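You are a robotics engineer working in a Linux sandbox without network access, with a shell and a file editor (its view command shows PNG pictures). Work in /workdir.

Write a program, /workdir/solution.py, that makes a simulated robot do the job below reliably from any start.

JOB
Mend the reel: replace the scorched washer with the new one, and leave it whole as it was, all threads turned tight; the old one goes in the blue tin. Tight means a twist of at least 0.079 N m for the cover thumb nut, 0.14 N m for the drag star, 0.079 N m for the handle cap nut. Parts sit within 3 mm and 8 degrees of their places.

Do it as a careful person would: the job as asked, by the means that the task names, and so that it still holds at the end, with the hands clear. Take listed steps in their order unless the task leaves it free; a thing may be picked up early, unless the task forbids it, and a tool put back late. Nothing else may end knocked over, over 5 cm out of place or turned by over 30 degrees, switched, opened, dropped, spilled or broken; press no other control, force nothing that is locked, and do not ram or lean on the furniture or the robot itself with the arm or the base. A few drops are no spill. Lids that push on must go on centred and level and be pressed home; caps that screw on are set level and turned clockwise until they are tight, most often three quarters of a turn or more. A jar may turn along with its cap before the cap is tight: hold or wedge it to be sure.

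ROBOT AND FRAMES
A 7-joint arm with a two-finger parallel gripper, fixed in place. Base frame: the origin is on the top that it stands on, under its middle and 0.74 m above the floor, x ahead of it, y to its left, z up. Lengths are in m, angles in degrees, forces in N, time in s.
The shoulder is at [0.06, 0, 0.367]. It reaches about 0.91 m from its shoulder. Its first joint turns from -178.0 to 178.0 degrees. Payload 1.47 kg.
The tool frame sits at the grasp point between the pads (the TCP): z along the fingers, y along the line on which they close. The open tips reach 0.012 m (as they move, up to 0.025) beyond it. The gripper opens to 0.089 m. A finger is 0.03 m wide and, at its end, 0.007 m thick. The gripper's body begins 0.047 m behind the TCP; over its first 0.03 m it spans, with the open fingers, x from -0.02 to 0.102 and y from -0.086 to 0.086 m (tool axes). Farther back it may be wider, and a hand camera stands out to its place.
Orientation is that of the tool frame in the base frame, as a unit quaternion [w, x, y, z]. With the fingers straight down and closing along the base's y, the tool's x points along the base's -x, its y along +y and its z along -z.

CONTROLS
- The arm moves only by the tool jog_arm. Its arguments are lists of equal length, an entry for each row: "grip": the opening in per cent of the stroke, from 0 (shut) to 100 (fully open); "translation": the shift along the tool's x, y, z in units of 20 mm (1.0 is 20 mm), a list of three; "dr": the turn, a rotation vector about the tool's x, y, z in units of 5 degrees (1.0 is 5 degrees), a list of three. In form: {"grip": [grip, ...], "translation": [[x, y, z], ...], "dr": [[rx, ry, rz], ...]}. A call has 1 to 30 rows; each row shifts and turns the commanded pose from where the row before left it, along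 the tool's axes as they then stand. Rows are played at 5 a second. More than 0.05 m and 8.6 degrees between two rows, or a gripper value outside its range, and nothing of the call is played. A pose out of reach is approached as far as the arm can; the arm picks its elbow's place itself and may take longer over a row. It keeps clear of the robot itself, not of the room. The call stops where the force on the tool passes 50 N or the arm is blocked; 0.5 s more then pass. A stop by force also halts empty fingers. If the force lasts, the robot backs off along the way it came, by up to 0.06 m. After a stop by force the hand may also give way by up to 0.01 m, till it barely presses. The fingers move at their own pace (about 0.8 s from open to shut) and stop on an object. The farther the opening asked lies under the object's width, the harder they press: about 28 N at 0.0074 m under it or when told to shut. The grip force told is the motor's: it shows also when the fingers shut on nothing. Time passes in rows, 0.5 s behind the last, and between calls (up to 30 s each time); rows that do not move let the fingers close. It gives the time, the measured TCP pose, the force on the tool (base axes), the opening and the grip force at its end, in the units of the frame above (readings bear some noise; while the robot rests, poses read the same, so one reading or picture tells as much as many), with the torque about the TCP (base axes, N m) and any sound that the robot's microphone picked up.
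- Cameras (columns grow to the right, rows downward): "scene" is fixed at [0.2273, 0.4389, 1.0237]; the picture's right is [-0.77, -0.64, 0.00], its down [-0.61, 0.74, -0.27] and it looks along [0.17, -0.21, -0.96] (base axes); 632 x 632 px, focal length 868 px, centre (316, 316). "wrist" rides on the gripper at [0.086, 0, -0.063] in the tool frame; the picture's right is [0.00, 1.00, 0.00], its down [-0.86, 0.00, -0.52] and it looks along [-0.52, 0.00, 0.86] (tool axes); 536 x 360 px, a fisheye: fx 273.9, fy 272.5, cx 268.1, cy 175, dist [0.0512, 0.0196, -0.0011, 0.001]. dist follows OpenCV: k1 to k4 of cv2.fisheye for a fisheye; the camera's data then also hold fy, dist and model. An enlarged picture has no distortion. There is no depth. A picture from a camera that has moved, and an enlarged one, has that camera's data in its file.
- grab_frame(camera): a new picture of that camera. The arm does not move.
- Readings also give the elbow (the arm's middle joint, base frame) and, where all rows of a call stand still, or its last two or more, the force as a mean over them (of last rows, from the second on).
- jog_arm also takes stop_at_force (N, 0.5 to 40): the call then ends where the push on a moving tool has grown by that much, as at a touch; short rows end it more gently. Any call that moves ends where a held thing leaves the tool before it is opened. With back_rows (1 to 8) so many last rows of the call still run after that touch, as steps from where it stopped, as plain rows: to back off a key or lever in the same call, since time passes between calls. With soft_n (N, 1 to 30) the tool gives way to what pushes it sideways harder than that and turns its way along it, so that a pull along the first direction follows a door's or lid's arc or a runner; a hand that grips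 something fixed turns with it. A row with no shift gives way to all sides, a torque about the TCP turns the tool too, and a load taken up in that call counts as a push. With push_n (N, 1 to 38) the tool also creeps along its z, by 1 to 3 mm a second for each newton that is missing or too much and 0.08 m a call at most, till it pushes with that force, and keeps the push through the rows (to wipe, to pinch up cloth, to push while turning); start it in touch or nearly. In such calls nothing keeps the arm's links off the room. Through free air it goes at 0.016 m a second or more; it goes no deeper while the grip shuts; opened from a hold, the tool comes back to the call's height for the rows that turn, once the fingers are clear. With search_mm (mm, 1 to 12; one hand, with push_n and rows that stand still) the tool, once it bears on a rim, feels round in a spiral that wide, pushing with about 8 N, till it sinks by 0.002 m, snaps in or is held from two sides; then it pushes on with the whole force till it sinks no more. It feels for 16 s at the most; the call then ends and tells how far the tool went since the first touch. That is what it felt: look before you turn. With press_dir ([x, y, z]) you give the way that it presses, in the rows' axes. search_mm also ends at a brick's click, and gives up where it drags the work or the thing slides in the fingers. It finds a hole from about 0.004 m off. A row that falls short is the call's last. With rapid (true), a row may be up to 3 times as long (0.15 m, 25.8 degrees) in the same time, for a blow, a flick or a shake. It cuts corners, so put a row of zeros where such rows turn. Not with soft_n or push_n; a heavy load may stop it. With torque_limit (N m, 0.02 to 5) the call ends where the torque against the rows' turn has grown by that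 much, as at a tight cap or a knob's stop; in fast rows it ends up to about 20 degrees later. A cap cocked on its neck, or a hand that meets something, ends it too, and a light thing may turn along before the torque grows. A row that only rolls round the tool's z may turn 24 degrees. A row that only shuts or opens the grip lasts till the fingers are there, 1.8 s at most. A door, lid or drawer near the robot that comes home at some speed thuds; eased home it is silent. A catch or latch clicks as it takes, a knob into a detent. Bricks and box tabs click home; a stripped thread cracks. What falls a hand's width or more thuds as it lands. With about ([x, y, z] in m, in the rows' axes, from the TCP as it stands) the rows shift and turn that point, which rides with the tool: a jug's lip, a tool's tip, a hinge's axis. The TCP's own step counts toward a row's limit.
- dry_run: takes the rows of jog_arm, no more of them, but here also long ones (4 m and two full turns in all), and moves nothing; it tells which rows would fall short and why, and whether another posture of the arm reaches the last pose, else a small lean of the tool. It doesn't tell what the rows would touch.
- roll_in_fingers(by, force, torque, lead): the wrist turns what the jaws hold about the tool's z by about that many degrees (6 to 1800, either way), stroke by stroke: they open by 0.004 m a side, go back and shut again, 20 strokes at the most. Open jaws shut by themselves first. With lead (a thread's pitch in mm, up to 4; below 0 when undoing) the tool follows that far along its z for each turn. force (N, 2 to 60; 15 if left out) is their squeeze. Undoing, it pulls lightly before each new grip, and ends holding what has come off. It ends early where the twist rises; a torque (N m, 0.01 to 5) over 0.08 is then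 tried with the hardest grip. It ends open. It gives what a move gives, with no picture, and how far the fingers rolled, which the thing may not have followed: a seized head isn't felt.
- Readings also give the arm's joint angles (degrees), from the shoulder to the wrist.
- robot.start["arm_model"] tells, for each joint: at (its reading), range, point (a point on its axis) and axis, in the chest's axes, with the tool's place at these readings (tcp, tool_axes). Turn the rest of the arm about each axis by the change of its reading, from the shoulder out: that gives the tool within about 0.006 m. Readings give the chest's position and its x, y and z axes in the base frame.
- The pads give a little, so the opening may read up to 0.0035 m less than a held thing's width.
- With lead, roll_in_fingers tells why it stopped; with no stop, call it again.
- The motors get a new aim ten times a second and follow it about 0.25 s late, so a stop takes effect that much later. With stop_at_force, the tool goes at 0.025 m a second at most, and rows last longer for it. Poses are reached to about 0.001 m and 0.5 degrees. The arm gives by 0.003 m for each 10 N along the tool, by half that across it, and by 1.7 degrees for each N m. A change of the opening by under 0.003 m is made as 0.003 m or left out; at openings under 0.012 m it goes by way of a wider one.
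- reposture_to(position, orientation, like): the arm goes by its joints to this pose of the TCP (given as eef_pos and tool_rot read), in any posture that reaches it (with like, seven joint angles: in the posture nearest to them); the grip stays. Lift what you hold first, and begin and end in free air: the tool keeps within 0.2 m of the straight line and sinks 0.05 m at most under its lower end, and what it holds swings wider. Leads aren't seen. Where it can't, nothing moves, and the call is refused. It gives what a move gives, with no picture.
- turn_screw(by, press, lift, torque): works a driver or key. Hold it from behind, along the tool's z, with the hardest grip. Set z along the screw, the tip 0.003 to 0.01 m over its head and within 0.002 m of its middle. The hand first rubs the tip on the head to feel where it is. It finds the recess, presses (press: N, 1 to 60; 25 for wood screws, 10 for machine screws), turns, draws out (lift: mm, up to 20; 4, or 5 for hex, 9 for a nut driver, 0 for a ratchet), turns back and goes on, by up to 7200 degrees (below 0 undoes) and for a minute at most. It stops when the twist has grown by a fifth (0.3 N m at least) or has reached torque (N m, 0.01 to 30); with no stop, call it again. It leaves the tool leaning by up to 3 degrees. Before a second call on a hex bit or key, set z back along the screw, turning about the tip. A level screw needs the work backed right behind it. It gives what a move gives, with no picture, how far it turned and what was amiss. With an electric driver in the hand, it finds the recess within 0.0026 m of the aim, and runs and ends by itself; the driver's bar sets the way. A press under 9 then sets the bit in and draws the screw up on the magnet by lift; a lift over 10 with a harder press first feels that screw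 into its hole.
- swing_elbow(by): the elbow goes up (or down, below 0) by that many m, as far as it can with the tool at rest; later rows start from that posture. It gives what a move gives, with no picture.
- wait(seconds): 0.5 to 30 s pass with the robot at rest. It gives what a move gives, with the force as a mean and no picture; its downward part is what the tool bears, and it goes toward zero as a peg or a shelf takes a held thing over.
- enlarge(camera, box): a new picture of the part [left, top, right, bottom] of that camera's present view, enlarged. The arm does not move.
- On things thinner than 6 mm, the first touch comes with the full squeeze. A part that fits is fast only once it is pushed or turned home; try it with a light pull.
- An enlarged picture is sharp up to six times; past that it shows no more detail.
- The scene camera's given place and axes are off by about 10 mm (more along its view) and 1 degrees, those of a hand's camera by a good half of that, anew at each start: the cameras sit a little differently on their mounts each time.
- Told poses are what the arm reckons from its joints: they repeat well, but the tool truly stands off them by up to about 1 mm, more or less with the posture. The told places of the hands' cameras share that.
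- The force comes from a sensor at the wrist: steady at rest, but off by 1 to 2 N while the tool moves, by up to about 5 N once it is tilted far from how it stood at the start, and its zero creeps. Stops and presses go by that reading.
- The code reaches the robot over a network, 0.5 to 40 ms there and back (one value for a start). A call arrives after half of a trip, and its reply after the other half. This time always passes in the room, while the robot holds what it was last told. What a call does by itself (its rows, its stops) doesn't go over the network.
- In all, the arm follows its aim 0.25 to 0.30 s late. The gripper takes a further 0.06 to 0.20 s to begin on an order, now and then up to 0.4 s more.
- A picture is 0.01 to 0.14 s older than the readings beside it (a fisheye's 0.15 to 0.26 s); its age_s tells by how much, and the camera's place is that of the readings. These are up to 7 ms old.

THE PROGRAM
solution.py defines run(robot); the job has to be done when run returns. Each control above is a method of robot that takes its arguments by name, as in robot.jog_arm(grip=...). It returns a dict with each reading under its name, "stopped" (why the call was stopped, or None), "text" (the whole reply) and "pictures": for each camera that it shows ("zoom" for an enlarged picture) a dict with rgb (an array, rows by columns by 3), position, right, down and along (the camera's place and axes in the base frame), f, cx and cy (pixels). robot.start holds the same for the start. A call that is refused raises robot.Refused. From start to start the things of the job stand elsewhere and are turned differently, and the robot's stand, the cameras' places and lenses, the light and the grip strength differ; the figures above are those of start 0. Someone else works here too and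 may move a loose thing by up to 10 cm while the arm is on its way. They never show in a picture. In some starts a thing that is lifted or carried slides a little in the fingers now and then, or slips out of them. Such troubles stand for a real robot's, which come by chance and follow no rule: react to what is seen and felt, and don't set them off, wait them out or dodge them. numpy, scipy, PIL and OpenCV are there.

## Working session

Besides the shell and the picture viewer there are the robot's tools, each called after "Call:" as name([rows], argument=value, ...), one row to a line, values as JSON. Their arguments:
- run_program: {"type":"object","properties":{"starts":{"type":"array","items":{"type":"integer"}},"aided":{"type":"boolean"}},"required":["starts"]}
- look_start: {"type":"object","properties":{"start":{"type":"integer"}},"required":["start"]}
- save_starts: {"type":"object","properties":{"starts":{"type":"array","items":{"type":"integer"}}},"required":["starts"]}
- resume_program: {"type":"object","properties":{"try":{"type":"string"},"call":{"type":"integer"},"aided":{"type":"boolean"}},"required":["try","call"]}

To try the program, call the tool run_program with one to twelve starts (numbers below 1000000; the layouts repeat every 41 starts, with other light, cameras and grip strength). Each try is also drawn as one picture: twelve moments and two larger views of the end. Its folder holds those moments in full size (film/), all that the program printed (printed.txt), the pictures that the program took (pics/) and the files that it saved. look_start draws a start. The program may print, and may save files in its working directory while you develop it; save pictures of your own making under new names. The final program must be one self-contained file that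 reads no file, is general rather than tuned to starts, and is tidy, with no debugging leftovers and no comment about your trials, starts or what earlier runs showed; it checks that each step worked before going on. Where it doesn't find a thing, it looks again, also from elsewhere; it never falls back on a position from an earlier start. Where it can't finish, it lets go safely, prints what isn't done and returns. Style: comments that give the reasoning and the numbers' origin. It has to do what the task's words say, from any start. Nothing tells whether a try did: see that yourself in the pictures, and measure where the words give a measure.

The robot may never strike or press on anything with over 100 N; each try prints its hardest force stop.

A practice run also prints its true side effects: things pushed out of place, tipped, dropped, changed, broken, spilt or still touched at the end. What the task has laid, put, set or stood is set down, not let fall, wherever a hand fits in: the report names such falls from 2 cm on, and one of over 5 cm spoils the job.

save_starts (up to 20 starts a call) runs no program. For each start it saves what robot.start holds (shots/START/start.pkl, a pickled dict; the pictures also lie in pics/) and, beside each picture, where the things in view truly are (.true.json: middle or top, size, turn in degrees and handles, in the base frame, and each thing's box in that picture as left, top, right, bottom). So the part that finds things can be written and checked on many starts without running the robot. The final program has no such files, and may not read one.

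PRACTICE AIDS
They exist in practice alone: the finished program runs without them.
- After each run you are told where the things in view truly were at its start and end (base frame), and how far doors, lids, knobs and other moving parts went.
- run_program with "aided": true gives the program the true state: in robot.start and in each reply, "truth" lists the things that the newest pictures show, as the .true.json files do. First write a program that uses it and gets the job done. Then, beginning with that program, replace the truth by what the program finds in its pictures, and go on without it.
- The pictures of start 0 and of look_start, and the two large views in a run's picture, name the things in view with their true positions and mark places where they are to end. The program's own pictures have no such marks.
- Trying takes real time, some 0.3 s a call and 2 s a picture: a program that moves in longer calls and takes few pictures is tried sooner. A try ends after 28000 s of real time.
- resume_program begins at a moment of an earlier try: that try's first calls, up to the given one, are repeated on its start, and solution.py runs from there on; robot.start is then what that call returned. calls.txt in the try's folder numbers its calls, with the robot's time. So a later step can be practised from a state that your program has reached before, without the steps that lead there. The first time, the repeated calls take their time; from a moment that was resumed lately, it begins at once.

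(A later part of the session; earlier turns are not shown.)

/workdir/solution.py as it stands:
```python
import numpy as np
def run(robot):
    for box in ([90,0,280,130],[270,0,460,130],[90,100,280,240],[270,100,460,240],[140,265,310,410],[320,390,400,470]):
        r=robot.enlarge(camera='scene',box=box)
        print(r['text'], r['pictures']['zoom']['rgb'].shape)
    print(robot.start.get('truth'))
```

Call:
run_program(starts=[39], aided=true)

```text
start 39: the program ran to its end; ended at 0 s after 6 calls; force stops 0; side effects: none; picture: runs/005_start39/film.png
truly, at the start (base frame, m): new washer middle [0.269, -0.283, 0.033], turned 135.0 degrees; reel side cover middle [0.308, -0.484, 0.103], turned 135.0 degrees; drag sleeve middle [0.289, -0.465, 0.112], turned 135.0 degrees; reel handle middle [0.277, -0.453, 0.159], turned 135.0 degrees; cover thumb nut middle [0.349, -0.474, 0.112], turned 135.0 degrees; cover thumb nut middle [0.298, -0.525, 0.112], turned 135.0 degrees; drag star middle [0.289, -0.465, 0.129], turned 135.0 degrees; handle cap nut middle [0.289, -0.465, 0.151], turned 135.0 degrees; tin top [0.177, -0.191, 0.022], turned 135.0 degrees; blue tin middle [0.177, -0.191, 0.029], turned 135.0 degrees
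truly, at the end (base frame, m): new washer middle [0.269, -0.283, 0.033], turned 135.0 degrees; reel side cover middle [0.308, -0.484, 0.103], turned 135.0 degrees; drag sleeve middle [0.289, -0.465, 0.112], turned 135.0 degrees; reel handle middle [0.277, -0.453, 0.159], turned 135.0 degrees; cover thumb nut middle [0.349, -0.474, 0.112], turned 135.0 degrees; cover thumb nut middle [0.298, -0.525, 0.112], turned 135.0 degrees; drag star middle [0.289, -0.465, 0.129], turned 135.0 degrees; handle cap nut middle [0.289, -0.465, 0.151], turned 135.0 degrees; tin top [0.177, -0.191, 0.022], turned 135.0 degrees; blue tin middle [0.177, -0.191, 0.029], turned 135.0 degrees
3.33 times; it has an f, cx and cy of its own (632, 632, 3)
3.33 times; it has an f, cx and cy of its own (632, 632, 3)
3.33 times; it has an f, cx and cy of its own (632, 632, 3)
3.33 times; it has an f, cx and cy of its own (632, 632, 3)
3.72 times; it has an f, cx and cy of its own (632, 632, 3)
7.90 times; it has an f, cx and cy of its own (632, 632, 3)
[{'name': 'new washer', 'centre': [0.269, -0.283, 0.033], 'size': [0.036, 0.036, 0.006], 'yaw': 135.0, 'tilt': 0, 'foot_top_z': [0.03, 0.036]}, {'name': 'reel side cover', 'centre': [0.308, -0.484, 0.103], 'size': [0.108, 0.108, 0.037], 'yaw': 135.0, 'tilt': 0, 'foot_top_z': [0.084, 0.121]}, {'name': 'drag sleeve', 'centre': [0.289, -0.465, 0.112], 'size': [0.014, 0.013, 0.024], 'yaw': 135.0, 'tilt': 0, 'foot_top_z': [0.1, 0.124]}, {'name': 'reel handle', 'centre': [0.277, -0.453, 0.159], 'size': [0.105, 0.023, 0.042], 'yaw': 135.0, 'tilt': 0, 'foot_top_z': [0.138, 0.18]}, {'name': 'cover thumb nut', 'centre': [0.349, -0.474, 0.112], 'size': [0.016, 0.015, 0.013], 'yaw': 135.0, 'tilt': 0, 'foot_top_z': [0.106, 0.119]}, {'name': 'cover thumb nut', 'centre':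 [0.298, -0.525, 0.112], 'size': [0.016, 0.015, 0.013], 'yaw': 135.0, 'tilt': 0, 'foot_top_z': [0.106, 0.119]}, {'name': 'drag star', 'centre': [0.289, -0.465, 0.129], 'size': [0.056, 0.05, 0.01], 'yaw': 135.0, 'tilt': 0, 'foot_top_z': [0.124, 0.134]}, {'name': 'handle cap nut', 'centre': [0.289, -0.465, 0.151], 'size': [0.016, 0.015, 0.013], 'yaw': 135.0, 'tilt': 0, 'foot_top_z': [0.144, 0.157]}, {'name': 'tin', 'top': [0.177, -0.191, 0.022], 'size': [0.09, 0.07], 'yaw': 135.0}, {'name': 'blue tin', 'centre': [0.177, -0.191, 0.029], 'size': [0.1, 0.08, 0.022], 'yaw': 135.0, 'tilt': 0, 'foot_top_z': [0.018, 0.04]}]
```

```bash
cd /workdir; ls -R runs/005_start39; cat runs/005_start39/calls.txt; python3 -c "
import cv2,glob,numpy as np
f=sorted(glob.glob('runs/005_start39/pics/*zoom*.png')); print(f)
im=[cv2.imread(x) for x in f]
cv2.imwrite('tmp/a.png',np.vstack([np.hstack(im[0:2]),np.hstack(im[2:4]),np.hstack(im[4:6])]))"
```

```text
runs/005_start39:
calls.txt
film
film.png
pics
printed.txt
solution.py

runs/005_start39/film:
00_0s.png
01_0s.png
02_0s.png
03_0s.png
04_0s.png
05_0s.png
06_0s.png
07_0s.png
08_0s.png
09_0s.png
10_0s.png
11_0s.png

runs/005_start39/pics:
000_scene.json
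000_scene.png
000_wrist.json
000_wrist.png
001_zoom.json
001_zoom.png
002_zoom.json
002_zoom.png
003_zoom.json
003_zoom.png
004_zoom.json
004_zoom.png
005_zoom.json
005_zoom.png
006_zoom.json
006_zoom.png
1 0.1 s enlarge
2 0.1 s enlarge
3 0.2 s enlarge
4 0.2 s enlarge
5 0.3 s enlarge
6 0.3 s enlarge
['runs/005_start39/pics/001_zoom.png', 'runs/005_start39/pics/002_zoom.png', 'runs/005_start39/pics/003_zoom.png', 'runs/005_start39/pics/004_zoom.png', 'runs/005_start39/pics/005_zoom.png', 'runs/005_start39/pics/006_zoom.png']
```

View /workdir/tmp/a.png

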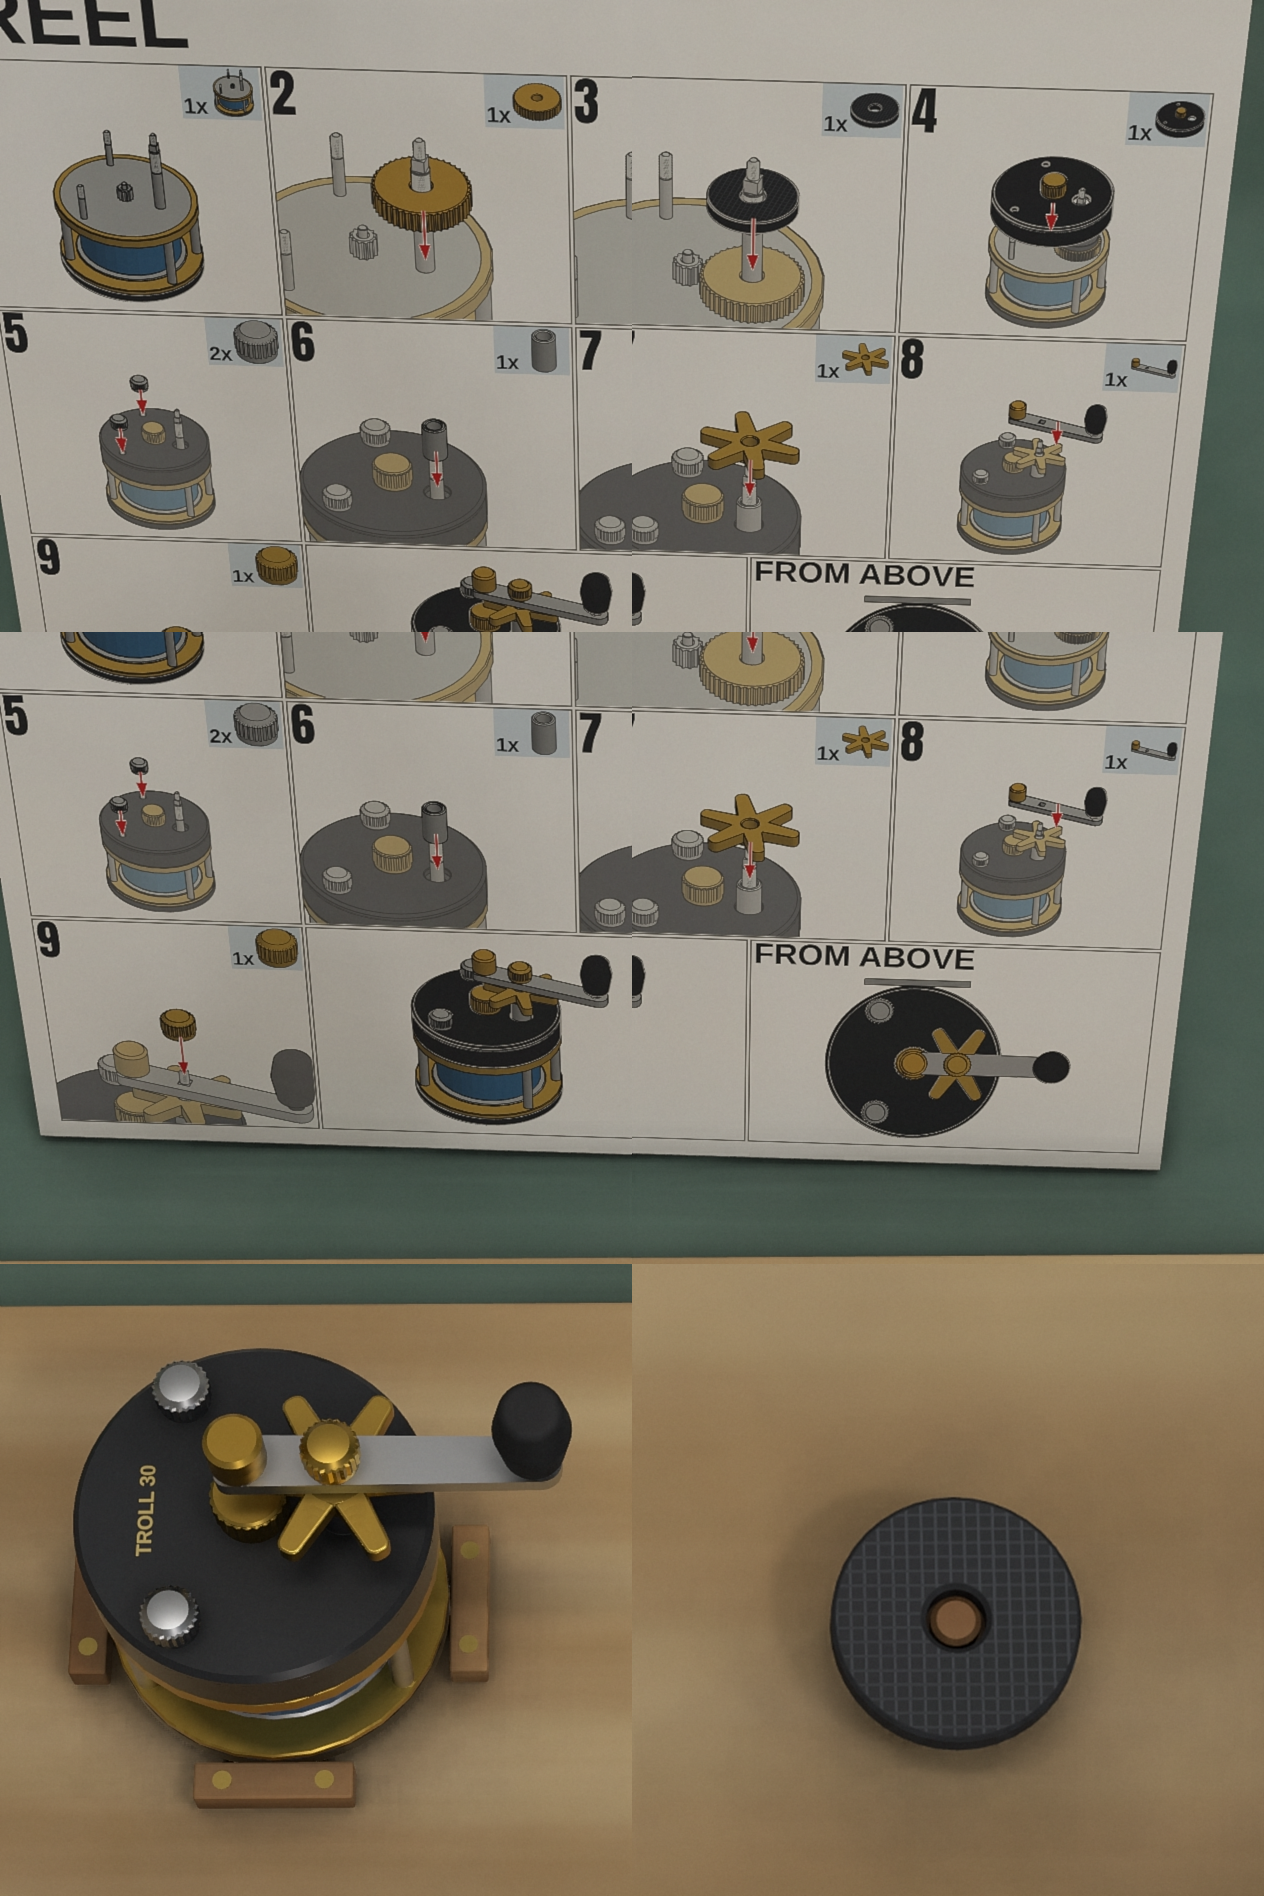

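```bash
cd /workdir; mkdir -p dev; cat > dev/base.py <<'E'
import time
import numpy as np
from scipy.spatial.transform import Rotation as Rot
np.set_printoptions(precision=4, suppress=True, linewidth=200)

def down(yaw):
    c,s=np.cos(np.radians(yaw)),np.sin(np.radians(yaw))
    return np.array([[c,s,0],[s,-c,0],[0,0,-1.]])
def pose(r):
    w,x,y,z=r['tool_rot']
    return np.array(r['eef_pos'],float), Rot.from_quat([x,y,z,w]).as_matrix()
def yaw_of(R): return np.degrees(np.arctan2(R[1,0],R[0,0]))
class A:
    def __init__(s,robot):
        s.rb=robot; s.r=robot.start; s.grip=100; s.n=0
    def call(s,name,**k):
        t=time.time(); r=getattr(s.rb,name)(**k); s.n+=1
        if 'eef_pos' in r: s.r=r
        s.dt=time.time()-t
        return r
    def show(s,tag=''):
        r=s.r;p,R=pose(r)
        print(f"#{s.n} {tag} t={r['t']:.1f} p={p} yaw={yaw_of(R):.2f} tilt={np.degrees(R[:2,2])} w={r['width']} ff={r['finger_force']} F={r['ft_force']} T={r['wrist_torque']} stop={r['stopped']} dt={s.dt:.1f}")
    def go(s,p1,R1=None,grip=None,step=0.03,astep=8,**k):
        p,R=pose(s.r)
        if R1 is None: R1=R
        if grip is not None: s.grip=grip
        rv=Rot.from_matrix(R.T@R1).as_rotvec(); d=np.array(p1)-p
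        n=int(max(1,np.ceil(np.linalg.norm(d)/step),np.ceil(np.degrees(np.linalg.norm(rv))/astep)))
        T=[];D=[]
        for i in range(n):
            Ri=R@Rot.from_rotvec(rv*i/n).as_matrix()
            T.append((Ri.T@d/n/0.02).tolist()); D.append((np.degrees(rv)/n/5).tolist())
        for i in range(0,n,30):
            r=s.call('jog_arm',grip=[s.grip]*len(T[i:i+30]),translation=T[i:i+30],dr=D[i:i+30],**k)
            if r['stopped']: break
        return r
    def repost(s,p,R,like=None):
        x,y,z,w=Rot.from_matrix(R).as_quat()
        k={} if like is None else dict(like=like)
        return s.call('reposture_to',position=list(map(float,p)),orientation=[w,x,y,z],**k)
E
cat > dev/e1.py <<'E'
def run(robot):
    a=A(robot)
    C=np.array([0.3076,-0.4844,0]); X=np.array([-1,1,0])/2**.5; Y=np.array([-1,-1,0])/2**.5
    W=lambda x,y,z:C+x*X+y*Y+[0,0,z]
    R=down(-45)
    r=a.repost(W(0.027,0,0.3),R); a.show('repost'); print(r['text']); print(r.keys())
    r=a.go(W(0.027,0,0.22),R); a.show(); print(r['text']); print(r.keys(), r['pictures'].keys()); print('target',W(0.027,0,0.22))
    for i in range(3):
        r=a.go(W(0.027,0,0.22),R); a.show('again')
    for i in range(3):
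        r=a.call('jog_arm',grip=[100],translation=[[0,0,0]],dr=[[0,0,0]]); a.show('zero')
    for i in range(3):
        r=a.call('jog_arm',grip=[100],translation=[[0.01,0,0]],dr=[[0,0,0]]); a.show('0.2mm')
    r=a.call('grab_frame',camera='wrist'); print(r['text'],a.dt)
    r=a.call('enlarge',camera='wrist',box=[188,100,348,260]); print(r['text'],a.dt,{k:(v if k!='rgb' else v.shape) for k,v in r['pictures']['zoom'].items()})
    # finger reach at several openings
    for g in (100,60,40,20,0):
        a.go(W(0.05,-0.13,0.22),R,grip=g) if g==100 else None
        a.go(W(0.05,-0.13,0.055),R,grip=g)
        a.call('wait',seconds=0.5); a.show('wait')
        r=a.go(W(0.05,-0.13,0.025),R,step=0.002,stop_at_force=3); a.show(f'touch {g}'); print(r['text'])
        a.call('wait',seconds=0.5); a.show('wait')
        a.call('enlarge',camera='scene',box=[100,380,260,540])
        a.go(W(0.05,-0.13,0.055),R)
    a.call('grab_frame',camera='wrist')
E
cat dev/base.py dev/e1.py > solution.py
```

```text
(no output)
```

Call:
run_program(starts=[39], aided=true)

```text
start 39: the program ran to its end; ended at 48 s after 45 calls; force stops 0; side effects: none; picture: runs/006_start39/film.png
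truly, at the start (base frame, m): new washer middle [0.269, -0.283, 0.033], turned 135.0 degrees; reel side cover middle [0.308, -0.484, 0.103], turned 135.0 degrees; drag sleeve middle [0.289, -0.465, 0.112], turned 135.0 degrees; reel handle middle [0.277, -0.453, 0.159], turned 135.0 degrees; cover thumb nut middle [0.349, -0.474, 0.112], turned 135.0 degrees; cover thumb nut middle [0.298, -0.525, 0.112], turned 135.0 degrees; drag star middle [0.289, -0.465, 0.129], turned 135.0 degrees; handle cap nut middle [0.289, -0.465, 0.151], turned 135.0 degrees; tin top [0.177, -0.191, 0.022], turned 135.0 degrees; blue tin middle [0.177, -0.191, 0.029], turned 135.0 degrees
truly, at the end (base frame, m): new washer middle [0.269, -0.283, 0.033], turned 135.0 degrees; reel side cover middle [0.308, -0.484, 0.103], turned 135.0 degrees; reel handle middle [0.277, -0.453, 0.159], turned 135.0 degrees; cover thumb nut middle [0.349, -0.474, 0.112], turned 135.0 degrees; cover thumb nut middle [0.298, -0.525, 0.112], turned 135.0 degrees; drag star middle [0.289, -0.465, 0.129], turned 135.0 degrees; handle cap nut middle [0.289, -0.465, 0.151], turned 135.0 degrees; tin top [0.177, -0.191, 0.022], turned 135.0 degrees; reel project board middle [0.336, -0.456, 0.018], turned 135.0 degrees; trolling reel frame middle [0.306, -0.486, 0.086], turned 135.0 degrees; blue tin middle [0.177, -0.191, 0.029], turned 135.0 degrees; reel leaflet middle [0.084, -0.624, 0.133], turned 133.0 degrees
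ot
#30 wait t=33.9 p=[ 0.3645 -0.3574  0.043 ] yaw=-45.18 tilt=[-0.1058  0.044 ] w=0.036 ff=0.0 F=[-0.4, -0.4, 0.2] T=[0.08, -0.04, 0.01] stop=None dt=1.7
#34 wait t=37.1 p=[ 0.3644 -0.3575  0.0552] yaw=-45.18 tilt=[-0.1058  0.044 ] w=0.018 ff=0.1 F=[0.1, -0.2, 0.1] T=[0.03, 0.02, 0.0] stop=None dt=0.4
#35 touch 20 t=39.3 p=[ 0.3647 -0.3573  0.0436] yaw=-45.18 tilt=[-0.1058  0.044 ] w=0.018 ff=0.1 F=[-0.3, -0.2, 0.2] T=[0.04, -0.03, 0.0] stop=stopped in row 8: the force on the tool changed by as much as was asked; the commanded pose now lies on the row's line, as far along as the tool got dt=1.5
t: 39.3
eef_pos: [0.3647, -0.3573, 0.0436]
tool_rot: [0.0, 0.923, -0.384, -0.001]
ft_force: [-0.3, -0.2, 0.2]
wrist_torque: [0.04, -0.03, 0.0]
width: 0.018
finger_force: 0.1
joint angles: [-66.2, 34.1, 14.5, 126.2, -22.1, 22.2, 11.7]
elbow: [0.1551, -0.1839, 0.5812]
joints allow a turn about the tool's z of: [220.0, -210.0]
chest position: [0.0, -0.0, 0.3672]
chest axes: [[1.0, 0.0, 0.0], [0.0, 1.0, 0.0], [0.0, 0.0, 1.0]]
stopped in row 8: the force on the tool changed by as much as was asked; the commanded pose now lies on the row's line, as far along as the tool got
#36 wait t=40.3 p=[ 0.3647 -0.3573  0.0436] yaw=-45.18 tilt=[-0.1058  0.044 ] w=0.018 ff=0.0 F=[-0.1, -0.2, 0.2] T=[0.04, -0.02, 0.0] stop=None dt=1.8
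#40 wait t=43.6 p=[ 0.3645 -0.357   0.0556] yaw=-45.18 tilt=[ 0.0618 -0.1499] w=0.0 ff=22.5 F=[0.0, -0.2, -0.2] T=[0.03, 0.0, 0.0] stop=None dt=0.3
#41 touch 0 t=45.9 p=[ 0.3641 -0.3573  0.0425] yaw=-45.18 tilt=[ 0.0618 -0.1499] w=0.0 ff=22.4 F=[-0.5, 0.1, 0.7] T=[0.05, -0.03, 0.01] stop=stopped in row 9: the force on the tool changed by as much as was asked; the commanded pose now lies on the row's line, as far along as the tool got dt=1.5
t: 45.9
eef_pos: [0.3641, -0.3573, 0.0425]
tool_rot: [0.001, 0.923, -0.384, 0.001]
ft_force: [-0.5, 0.1, 0.7]
wrist_torque: [0.05, -0.03, 0.01]
width: 0.0
finger_force: 22.4
joint angles: [-65.9, 34.1, 14.1, 126.4, -22.1, 21.6, 11.6]
elbow: [0.1561, -0.1831, 0.5809]
joints allow a turn about the tool's z of: [220.0, -210.0]
chest position: [0.0, -0.0, 0.3672]
chest axes: [[1.0, 0.0, 0.0], [0.0, 1.0, 0.0], [0.0, 0.0, 1.0]]
stopped in row 9: the force on the tool changed by as much as was asked; the commanded pose now lies on the row's line, as far along as the tool got
#42 wait t=46.9 p=[ 0.3641 -0.3573  0.0426] yaw=-45.18 tilt=[ 0.0618 -0.1499] w=0.0 ff=22.5 F=[-0.2, 0.1, -0.1] T=[0.02, -0.02, 0.01] stop=None dt=1.8
```

```bash
cd /workdir; head -120 runs/006_start39/printed.txt; grep '^#' runs/006_start39/printed.txt | tail -15 | cut -c1-200; ls runs/006_start39/pics
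```

```text
#1 repost t=3.5 p=[ 0.2886 -0.4652  0.2997] yaw=-44.92 tilt=[ 0. -0.] w=0.0887 ff=0.0 F=[0.0, 0.0, -0.1] T=[0.01, 0.0, 0.0] stop=None dt=1.2
t: 3.5
eef_pos: [0.2886, -0.4652, 0.2997]
tool_rot: [0.0, 0.924, -0.382, 0.0]
ft_force: [0.0, 0.0, -0.1]
wrist_torque: [0.01, 0.0, 0.0]
width: 0.0887
finger_force: 0.0
joint angles: [-86.2, 11.5, 24.1, 108.5, -5.4, 61.1, -15.0]
elbow: [0.0879, -0.1041, 0.645]
chest position: [0.0, -0.0, 0.3672]
chest axes: [[1.0, 0.0, 0.0], [0.0, 1.0, 0.0], [0.0, 0.0, 1.0]]
dict_keys(['stopped', 'text', 't', 'eef_pos', 'tool_rot', 'ft_force', 'wrist_torque', 'width', 'finger_force', 'joint angles', 'elbow', 'chest position', 'chest axes', 'truth', 'pictures'])
#2  t=4.7 p=[ 0.2884 -0.4651  0.2197] yaw=-45.03 tilt=[-0.1058  0.0439] w=0.0887 ff=0.0 F=[0.0, -0.1, 0.3] T=[0.01, 0.0, 0.0] stop=None dt=0.4
t: 4.7
eef_pos: [0.2884, -0.4651, 0.2197]
tool_rot: [0.0, 0.924, -0.383, -0.001]
ft_force: [0.0, -0.1, 0.3]
wrist_torque: [0.01, 0.0, 0.0]
width: 0.0887
finger_force: 0.0
joint angles: [-84.2, 17.6, 21.7, 114.5, -8.6, 49.5, -12.8]
elbow: [0.0929, -0.1321, 0.6318]
joints allow a turn about the tool's z of: [200.0, -190.0]
chest position: [0.0, -0.0, 0.3672]
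chest axes: [[1.0, 0.0, 0.0], [0.0, 1.0, 0.0], [0.0, 0.0, 1.0]]
dict_keys(['stopped', 'text', 't', 'eef_pos', 'tool_rot', 'ft_force', 'wrist_torque', 'width', 'finger_force', 'joint angles', 'elbow', "joints allow a turn about the tool's z of", 'chest position', 'chest axes', 'truth', 'pictures']) dict_keys([])
target [ 0.2885 -0.4653  0.22  ]
#3 again t=5.5 p=[ 0.2891 -0.4658  0.2208] yaw=-45.03 tilt=[-0.0439 -0.1058] w=0.0887 ff=0.1 F=[0.0, 0.0, 0.1] T=[0.0, -0.01, 0.0] stop=None dt=0.3
#4 again t=6.2 p=[ 0.288  -0.4649  0.2198] yaw=-45.13 tilt=[-0.0439 -0.1058] w=0.0887 ff=0.1 F=[0.0, 0.0, -0.1] T=[0.01, 0.0, 0.0] stop=None dt=0.5
#5 again t=7.0 p=[ 0.2881 -0.4649  0.2199] yaw=-45.13 tilt=[-0.0439 -0.1058] w=0.0887 ff=0.2 F=[0.0, 0.1, 0.0] T=[-0.01, 0.0, 0.0] stop=None dt=0.3
#6 zero t=7.8 p=[ 0.288  -0.4649  0.2198] yaw=-45.13 tilt=[-0.0439 -0.1058] w=0.0887 ff=0.1 F=[0.0, -0.1, 0.1] T=[0.02, 0.0, 0.0] stop=None dt=0.3
#7 zero t=8.6 p=[ 0.2881 -0.4649  0.2198] yaw=-45.13 tilt=[-0.0439 -0.1058] w=0.0887 ff=0.1 F=[0.1, -0.2, -0.2] T=[0.03, 0.01, 0.0] stop=None dt=0.3
#8 zero t=9.3 p=[ 0.2881 -0.4649  0.2198] yaw=-45.03 tilt=[-0.0439 -0.1058] w=0.0887 ff=0.0 F=[0.0, -0.1, 0.1] T=[0.01, 0.0, 0.0] stop=None dt=0.3
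#9 0.2mm t=10.1 p=[ 0.2889 -0.4656  0.2196] yaw=-45.03 tilt=[-0.0439 -0.1058] w=0.0887 ff=0.1 F=[0.2, 0.1, 0.1] T=[-0.02, 0.04, 0.0] stop=None dt=0.2
#10 0.2mm t=10.9 p=[ 0.2889 -0.4656  0.2197] yaw=-45.03 tilt=[-0.0439 -0.1058] w=0.0887 ff=0.1 F=[0.1, 0.1, 0.2] T=[-0.01, 0.01, 0.0] stop=None dt=0.2
#11 0.2mm t=11.7 p=[ 0.2889 -0.4656  0.2197] yaw=-45.13 tilt=[-0.0439 -0.1058] w=0.0887 ff=0.0 F=[0.2, -0.2, 0.0] T=[0.04, 0.02, 0.0] stop=None dt=0.5
taken 0.8876559734344482
3.17 times; it has an f, cx and cy of its own 0.902498722076416 {'position': array([ 0.3505, -0.5266,  0.2818]), 'right': array([-0.7074, -0.7068,  0.0002]), 'down': array([-0.6048,  0.6054,  0.5174]), 'along': array([-0.3658,  0.3659, -0.8558]), 'f': 868.7, 'cx': 268.2, 'cy': 250.1, 'age_s': 0.189, 'rgb': (536, 536, 3)}
#16 wait t=16.1 p=[ 0.364  -0.3569  0.0548] yaw=-45.13 tilt=[ 0. -0.] w=0.0887 ff=0.1 F=[0.1, -0.1, 0.0] T=[0.01, 0.01, 0.0] stop=None dt=0.4
#17 touch 100 t=19.6 p=[ 0.3639 -0.3572  0.0305] yaw=-45.13 tilt=[0.0439 0.1058] w=0.0887 ff=0.1 F=[-0.2, 0.0, 0.5] T=[0.05, 0.0, 0.03] stop=stopped in row 14: the force on the tool changed by as much as was asked; the commanded pose now lies on the row's line, as far along as the tool got dt=2.0
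t: 19.6
eef_pos: [0.3639, -0.3572, 0.0305]
tool_rot: [-0.001, 0.924, -0.384, 0.0]
ft_force: [-0.2, 0.0, 0.5]
wrist_torque: [0.05, 0.0, 0.03]
width: 0.0887
finger_force: 0.1
joint angles: [-66.3, 36.3, 14.1, 125.6, -24.0, 20.6, 13.0]
elbow: [0.1579, -0.1911, 0.5729]
joints allow a turn about the tool's z of: [220.0, -220.0]
chest position: [0.0, -0.0, 0.3672]
chest axes: [[1.0, 0.0, 0.0], [0.0, 1.0, 0.0], [0.0, 0.0, 1.0]]
stopped in row 14: the force on the tool changed by as much as was asked; the commanded pose now lies on the row's line, as far along as the tool got
#18 wait t=20.6 p=[ 0.3639 -0.3573  0.0305] yaw=-45.13 tilt=[0.0439 0.1058] w=0.0887 ff=0.3 F=[0.0, 0.1, 0.3] T=[0.03, 0.0, 0.02] stop=None dt=1.4
#22 wait t=23.9 p=[ 0.3642 -0.357   0.0554] yaw=-45.18 tilt=[-0.1499 -0.0618] w=0.0527 ff=0.0 F=[-0.1, -0.2, 0.0] T=[0.02, -0.03, 0.01] stop=None dt=0.3
#23 touch 60 t=26.4 p=[ 0.3639 -0.3571  0.0408] yaw=-45.18 tilt=[-0.1058  0.044 ] w=0.0527 ff=0.1 F=[-0.2, 0.0, 0.2] T=[0.01, -0.01, 0.01] stop=stopped in row 10: the force on the tool changed by as much as was asked; the commanded pose now lies on the row's line, as far along as the tool got dt=1.3
t: 26.4
eef_pos: [0.3639, -0.3571, 0.0408]
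tool_rot: [0.0, 0.923, -0.384, -0.001]
ft_force: [-0.2, 0.0, 0.2]
wrist_torque: [0.01, -0.01, 0.01]
width: 0.0527
finger_force: 0.1
joint angles: [-66.5, 34.6, 14.7, 126.1, -22.9, 21.8, 12.3]
elbow: [0.155, -0.1861, 0.5789]
joints allow a turn about the tool's z of: [220.0, -220.0]
chest position: [0.0, -0.0, 0.3672]
chest axes: [[1.0, 0.0, 0.0], [0.0, 1.0, 0.0], [0.0, 0.0, 1.0]]
stopped in row 10: the force on the tool changed by as much as was asked; the commanded pose now lies on the row's line, as far along as the tool got
#24 wait t=27.4 p=[ 0.364  -0.3571  0.0408] yaw=-45.18 tilt=[-0.1499 -0.0618] w=0.0527 ff=0.1 F=[-0.2, 0.1, -0.2] T=[0.01, -0.02, 0.0] stop=None dt=1.3
#28 wait t=30.6 p=[ 0.3645 -0.3575  0.0546] yaw=-45.18 tilt=[-0.1058  0.044 ] w=0.036 ff=0.1 F=[-0.1, -0.3, -0.2] T=[0.05, -0.02, 0.0] stop=None dt=0.4
#29 touch 40 t=32.9 p=[ 0.3645 -0.3574  0.043 ] yaw=-45.18 tilt=[-0.1058  0.044 ] w=0.036 ff=0.0 F=[-0.4, -0.2, 0.5] T=[0.05, -0.01, 0.01] stop=stopped in row 8: the force on the tool changed by as much as was asked; the commanded pose now lies on the row's line, as far along as the tool got dt=1.3
t: 32.9
eef_pos: [0.3645, -0.3574, 0.043]
tool_rot: [0.0, 0.923, -0.384, -0.001]
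ft_force: [-0.4, -0.2, 0.5]
wrist_torque: [0.05, -0.01, 0.01]
width: 0.036
finger_force: 0.0
joint angles: [-66.5, 34.3, 14.7, 126.2, -22.4, 22.1, 11.9]
elbow: [0.155, -0.184, 0.5807]
joints allow a turn about the tool's z of: [220.0, -220.0]
chest position: [0.0, -0.0, 0.3672]
chest axes: [[1.0, 0.0, 0.0], [0.0, 1.0, 0.0], [0.0, 0.0, 1.0]]
stopped in row 8: the force on the tool changed by as much as was asked; the commanded pose now lies on the row's line, as far along as the tool got
#30 wait t=33.9 p=[ 0.3645 -0.3574  0.043 ] yaw=-45.18 tilt=[-0.1058  0.044 ] w=0.036 ff=0.0 F=[-0.4, -0.4, 0.2] T=[0.08, -0.04, 0.01] stop=None dt=1.7
#34 wait t=37.1 p=[ 0.3644 -0.3575  0.0552] yaw=-45.18 tilt=[-0.1058  0.044 ] w=0.018 ff=0.1 F=[0.1, -0.2, 0.1] T=[0.03, 0.02, 0.0] stop=None dt=0.4
#35 touch 20 t=39.3 p=[ 0.3647 -0.3573  0.0436] yaw=-45.18 tilt=[-0.1058  0.044 ] w=0.018 ff=0.1 F=[-0.3, -0.2, 0.2] T=[0.04, -0.03, 0.0] stop=stopped in row 8: the force on the tool changed by as much as was asked; the commanded pose now lies on the row's line, as far along as the tool got dt=1.5
t: 39.3
eef_pos: [0.3647, -0.3573, 0.0436]
tool_rot: [0.0, 0.923, -0.384, -0.001]
ft_force: [-0.3, -0.2, 0.2]
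wrist_torque: [0.04, -0.03, 0.0]
width: 0.018
finger_force: 0.1
joint angles: [-66.2, 34.1, 14.5, 126.2, -22.1, 22.2, 11.7]
elbow: [0.1551, -0.1839, 0.5812]
joints allow a turn about the tool's z of: [220.0, -210.0]
chest position: [0.0, -0.0, 0.3672]
chest axes: [[1.0, 0.0, 0.0], [0.0, 1.0, 0.0], [0.0, 0.0, 1.0]]
stopped in row 8: the force on the tool changed by as much as was asked; the commanded pose now lies on the row's line, as far along as the tool got
#36 wait t=40.3 p=[ 0.3647 -0.3573  0.0436] yaw=-45.18 tilt=[-0.1058  0.044 ] w=0.018 ff=0.0 F=[-0.1, -0.2, 0.2] T=[0.04, -0.02, 0.0] stop=None dt=1.8
#40 wait t=43.6 p=[ 0.3645 -0.357   0.0556] yaw=-45.18 tilt=[ 0.0618 -0.1499] w=0.0 ff=22.5 F=[0.0, -0.2, -0.2] T=[0.03, 0.0, 0.0] stop=None dt=0.3
#41 touch 0 t=45.9 p=[ 0.3641 -0.3573  0.0425] yaw=-45.18 tilt=[ 0.0618 -0.1499] w=0.0 ff=22.4 F=[-0.5, 0.1, 0.7] T=[0.05, -0.03, 0.01] stop=stopped in row 9: the force on the tool changed by as much as was asked; the commanded pose now lies on the row's line, as far along as the tool got dt=1.5
t: 45.9
eef_pos: [0.3641, -0.3573, 0.0425]
tool_rot: [0.001, 0.923, -0.384, 0.001]
ft_force: [-0.5, 0.1, 0.7]
wrist_torque: [0.05, -0.03, 0.01]
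width: 0.0
finger_force: 22.4
joint angles: [-65.9, 34.1, 14.1, 126.4, -22.1, 21.6, 11.6]
elbow: [0.1561, -0.1831, 0.5809]
joints allow a turn about the tool's z of: [220.0, -210.0]
chest position: [0.0, -0.0, 0.3672]
chest axes: [[1.0, 0.0, 0.0], [0.0, 1.0, 0.0], [0.0, 0.0, 1.0]]
stopped in row 9: the force on the tool changed by as much as was asked; the commanded pose now lies on the row's line, as far along as the tool got
#42 wait t=46.9 p=[ 0.3641 -0.3573  0.0426] yaw=-45.18 tilt=[ 0.0618 -0.1499] w=0.0 ff=22.5 F=[-0.2, 0.1, -0.1] T=[0.02, -0.02, 0.01] stop=None dt=1.8
#16 wait t=16.1 p=[ 0.364  -0.3569  0.0548] yaw=-45.13 tilt=[ 0. -0.] w=0.0887 ff=0.1 F=[0.1, -0.1, 0.0] T=[0.01, 0.01, 0.0] stop=None dt=0.4
#17 touch 100 t=19.6 p=[ 0.3639 -0.3572  0.0305] yaw=-45.13 tilt=[0.0439 0.1058] w=0.0887 ff=0.1 F=[-0.2, 0.0, 0.5] T=[0.05, 0.0, 0.03] stop=stopped in row 14: the force on the tool changed by as much
#18 wait t=20.6 p=[ 0.3639 -0.3573  0.0305] yaw=-45.13 tilt=[0.0439 0.1058] w=0.0887 ff=0.3 F=[0.0, 0.1, 0.3] T=[0.03, 0.0, 0.02] stop=None dt=1.4
#22 wait t=23.9 p=[ 0.3642 -0.357   0.0554] yaw=-45.18 tilt=[-0.1499 -0.0618] w=0.0527 ff=0.0 F=[-0.1, -0.2, 0.0] T=[0.02, -0.03, 0.01] stop=None dt=0.3
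#23 touch 60 t=26.4 p=[ 0.3639 -0.3571  0.0408] yaw=-45.18 tilt=[-0.1058  0.044 ] w=0.0527 ff=0.1 F=[-0.2, 0.0, 0.2] T=[0.01, -0.01, 0.01] stop=stopped in row 10: the force on the tool changed by as m
#24 wait t=27.4 p=[ 0.364  -0.3571  0.0408] yaw=-45.18 tilt=[-0.1499 -0.0618] w=0.0527 ff=0.1 F=[-0.2, 0.1, -0.2] T=[0.01, -0.02, 0.0] stop=None dt=1.3
#28 wait t=30.6 p=[ 0.3645 -0.3575  0.0546] yaw=-45.18 tilt=[-0.1058  0.044 ] w=0.036 ff=0.1 F=[-0.1, -0.3, -0.2] T=[0.05, -0.02, 0.0] stop=None dt=0.4
#29 touch 40 t=32.9 p=[ 0.3645 -0.3574  0.043 ] yaw=-45.18 tilt=[-0.1058  0.044 ] w=0.036 ff=0.0 F=[-0.4, -0.2, 0.5] T=[0.05, -0.01, 0.01] stop=stopped in row 8: the force on the tool changed by as mu
#30 wait t=33.9 p=[ 0.3645 -0.3574  0.043 ] yaw=-45.18 tilt=[-0.1058  0.044 ] w=0.036 ff=0.0 F=[-0.4, -0.4, 0.2] T=[0.08, -0.04, 0.01] stop=None dt=1.7
#34 wait t=37.1 p=[ 0.3644 -0.3575  0.0552] yaw=-45.18 tilt=[-0.1058  0.044 ] w=0.018 ff=0.1 F=[0.1, -0.2, 0.1] T=[0.03, 0.02, 0.0] stop=None dt=0.4
#35 touch 20 t=39.3 p=[ 0.3647 -0.3573  0.0436] yaw=-45.18 tilt=[-0.1058  0.044 ] w=0.018 ff=0.1 F=[-0.3, -0.2, 0.2] T=[0.04, -0.03, 0.0] stop=stopped in row 8: the force on the tool changed by as muc
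#36 wait t=40.3 p=[ 0.3647 -0.3573  0.0436] yaw=-45.18 tilt=[-0.1058  0.044 ] w=0.018 ff=0.0 F=[-0.1, -0.2, 0.2] T=[0.04, -0.02, 0.0] stop=None dt=1.8
#40 wait t=43.6 p=[ 0.3645 -0.357   0.0556] yaw=-45.18 tilt=[ 0.0618 -0.1499] w=0.0 ff=22.5 F=[0.0, -0.2, -0.2] T=[0.03, 0.0, 0.0] stop=None dt=0.3
#41 touch 0 t=45.9 p=[ 0.3641 -0.3573  0.0425] yaw=-45.18 tilt=[ 0.0618 -0.1499] w=0.0 ff=22.4 F=[-0.5, 0.1, 0.7] T=[0.05, -0.03, 0.01] stop=stopped in row 9: the force on the tool changed by as much 
#42 wait t=46.9 p=[ 0.3641 -0.3573  0.0426] yaw=-45.18 tilt=[ 0.0618 -0.1499] w=0.0 ff=22.5 F=[-0.2, 0.1, -0.1] T=[0.02, -0.02, 0.01] stop=None dt=1.8
000_scene.json
000_scene.png
000_wrist.json
000_wrist.png
014_wrist.json
014_wrist.png
015_zoom.json
015_zoom.png
022_zoom.json
022_zoom.png
030_zoom.json
030_zoom.png
037_zoom.json
037_zoom.png
044_zoom.json
044_zoom.png
051_zoom.json
051_zoom.png
053_wrist.json
053_wrist.png
```

View /workdir/runs/006_start39/film.png

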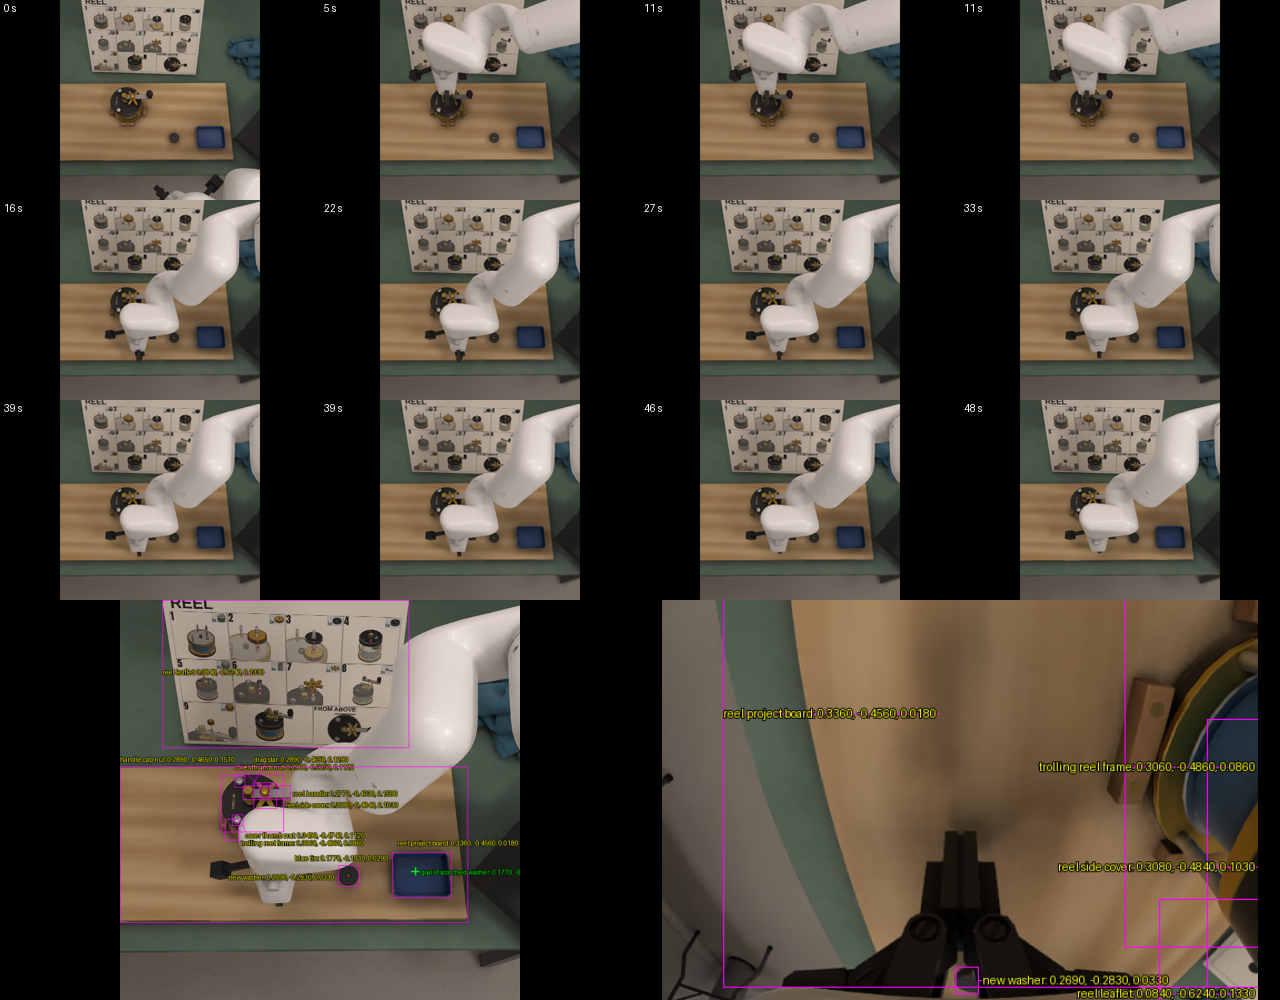

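```bash
cd /workdir; cat > tmp/mont.py <<'E'
import sys,cv2,numpy as np,glob,os
def mont(files,out='/workdir/tmp/a.png',cols=3,size=536):
    ims=[]
    for f in files:
        im=cv2.imread(f) if isinstance(f,str) else f
        s=size/max(im.shape[:2]); im=cv2.resize(im,None,fx=s,fy=s,interpolation=cv2.INTER_AREA if s<1 else cv2.INTER_CUBIC)
        c=np.zeros((size,size,3),np.uint8); c[:im.shape[0],:im.shape[1]]=im[:size,:size]
        if isinstance(f,str): cv2.putText(c,os.path.basename(f)[:-4],(4,16),0,0.5,(0,255,255),1)
        ims.append(c)
    while len(ims)%cols: ims.append(np.zeros((size,size,3),np.uint8))
    cv2.imwrite(out,np.vstack([np.hstack(ims[i:i+cols]) for i in range(0,len(ims),cols)]))
if __name__=='__main__':
    cols=int(sys.argv[1]); size=int(sys.argv[2]); mont(sys.argv[3:],cols=cols,size=size)
E
python3 tmp/mont.py 2 700 runs/006_start39/pics/01[45]*png; cat runs/006_start39/pics/01[45]*json
```

```text
{"position": [0.3505, -0.5266, 0.2818], "right": [-0.7075, -0.7068, 0.0002], "down": [-0.6048, 0.6054, 0.5174], "along": [-0.3658, 0.3659, -0.8558], "f": 273.9, "cx": 268.1, "cy": 175.0, "fy": 272.5, "dist": [0.0512, 0.0196, -0.0011, 0.001], "model": "fisheye", "age_s": 0.172}{"position": [0.3505, -0.5266, 0.2818], "right": [-0.7074, -0.7068, 0.0002], "down": [-0.6048, 0.6054, 0.5174], "along": [-0.3658, 0.3659, -0.8558], "f": 868.7, "cx": 268.2, "cy": 250.1, "age_s": 0.189}
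```

View /workdir/tmp/a.png

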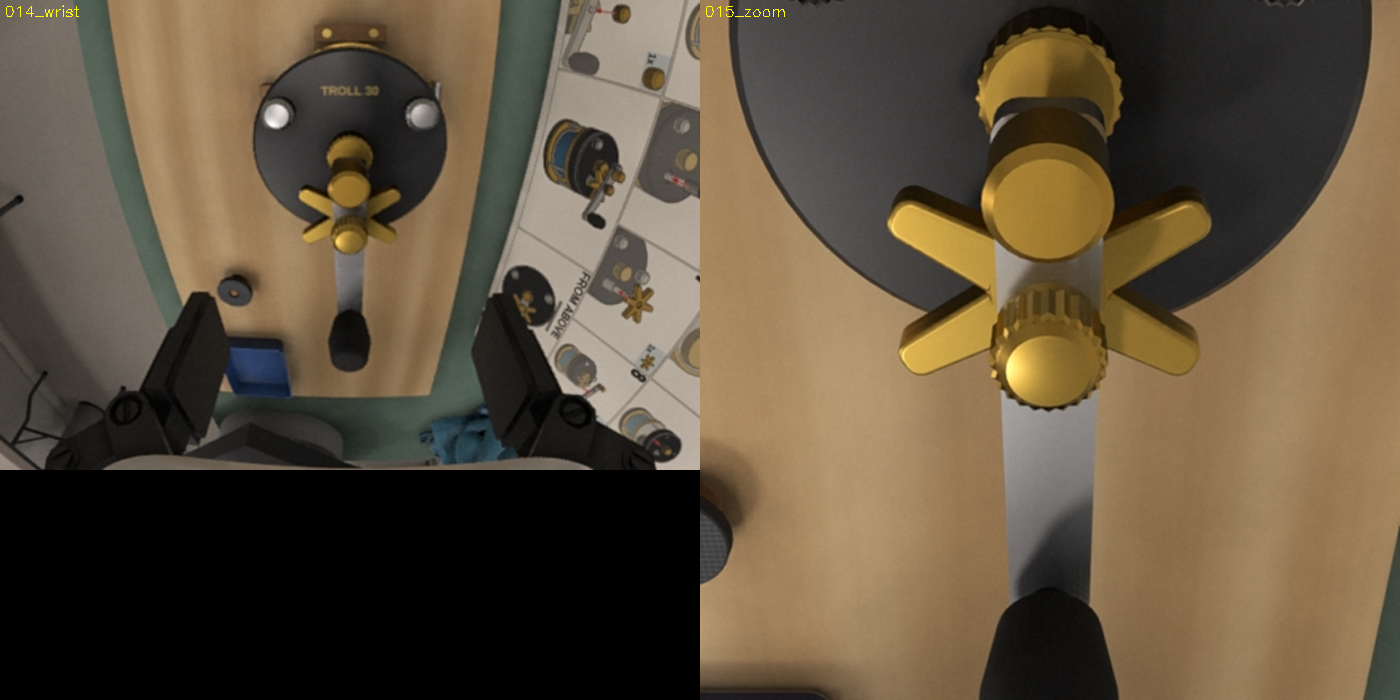

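```bash
cd /workdir; cat > dev/e2.py <<'E'
def run(robot):
    a=A(robot)
    C=np.array([0.3076,-0.4844,0]); X=np.array([-1,1,0])/2**.5; Y=np.array([-1,-1,0])/2**.5
    W=lambda x,y,z:C+x*X+y*Y+[0,0,z]
    R=down(-45)
    r=a.repost(W(0.027,0,0.25),R); a.show('repost')
    cmd=W(0.027,0,0.25); Rc=R.copy()
    def step(d,dr=(0,0,0),n=1,**k):
        nonlocal cmd,Rc
        d=np.array(d)*1e-3
        r=a.call('jog_arm',grip=[100]*n,translation=[(d/0.02/n).tolist()]*n,dr=[(np.array(dr)/5/n).tolist()]*n,**k)
        for i in range(n):
            cmd=cmd+Rc@d/n; Rc=Rc@Rot.from_rotvec(np.radians(dr)/n).as_matrix()
        p,Rm=pose(r)
        print('step',d*1e3,dr,n,list(k),'err mm',(R.T@(p-cmd)*1e3).round(2),'deg',np.degrees(Rot.from_matrix(Rc.T@Rm).as_rotvec()).round(2),'t',r['t'],r['wrist_torque'][2])
    for i in range(2): step([0,0,0])
    for i in range(10): step([0.2,0,0])
    for i in range(10): step([-0.2,0,0])
    for i in range(6): step([0,0.5,0])
    for i in range(6): step([0,-0.5,0])
    for i in range(6): step([0,0,1])
    for i in range(6): step([0,0,-3])
    for i in range(4): step([0,0,3],n=3)
    for i in range(4): step([10,0,0])
    for i in range(4): step([-10,0,0])
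    for i in range(4): step([0,0,0],dr=(0,0,20))
    for i in range(4): step([0,0,0],dr=(0,0,-20))
    for i in range(6): step([0,0,0],dr=(0,0,0.5))
    for i in range(4): step([0,0,3],n=3,stop_at_force=5)
    for i in range(4): step([0,0,0],dr=(0,0,20),n=2,torque_limit=0.1)
E
cat dev/base.py dev/e2.py > solution.py
```

```text
(no output)
```

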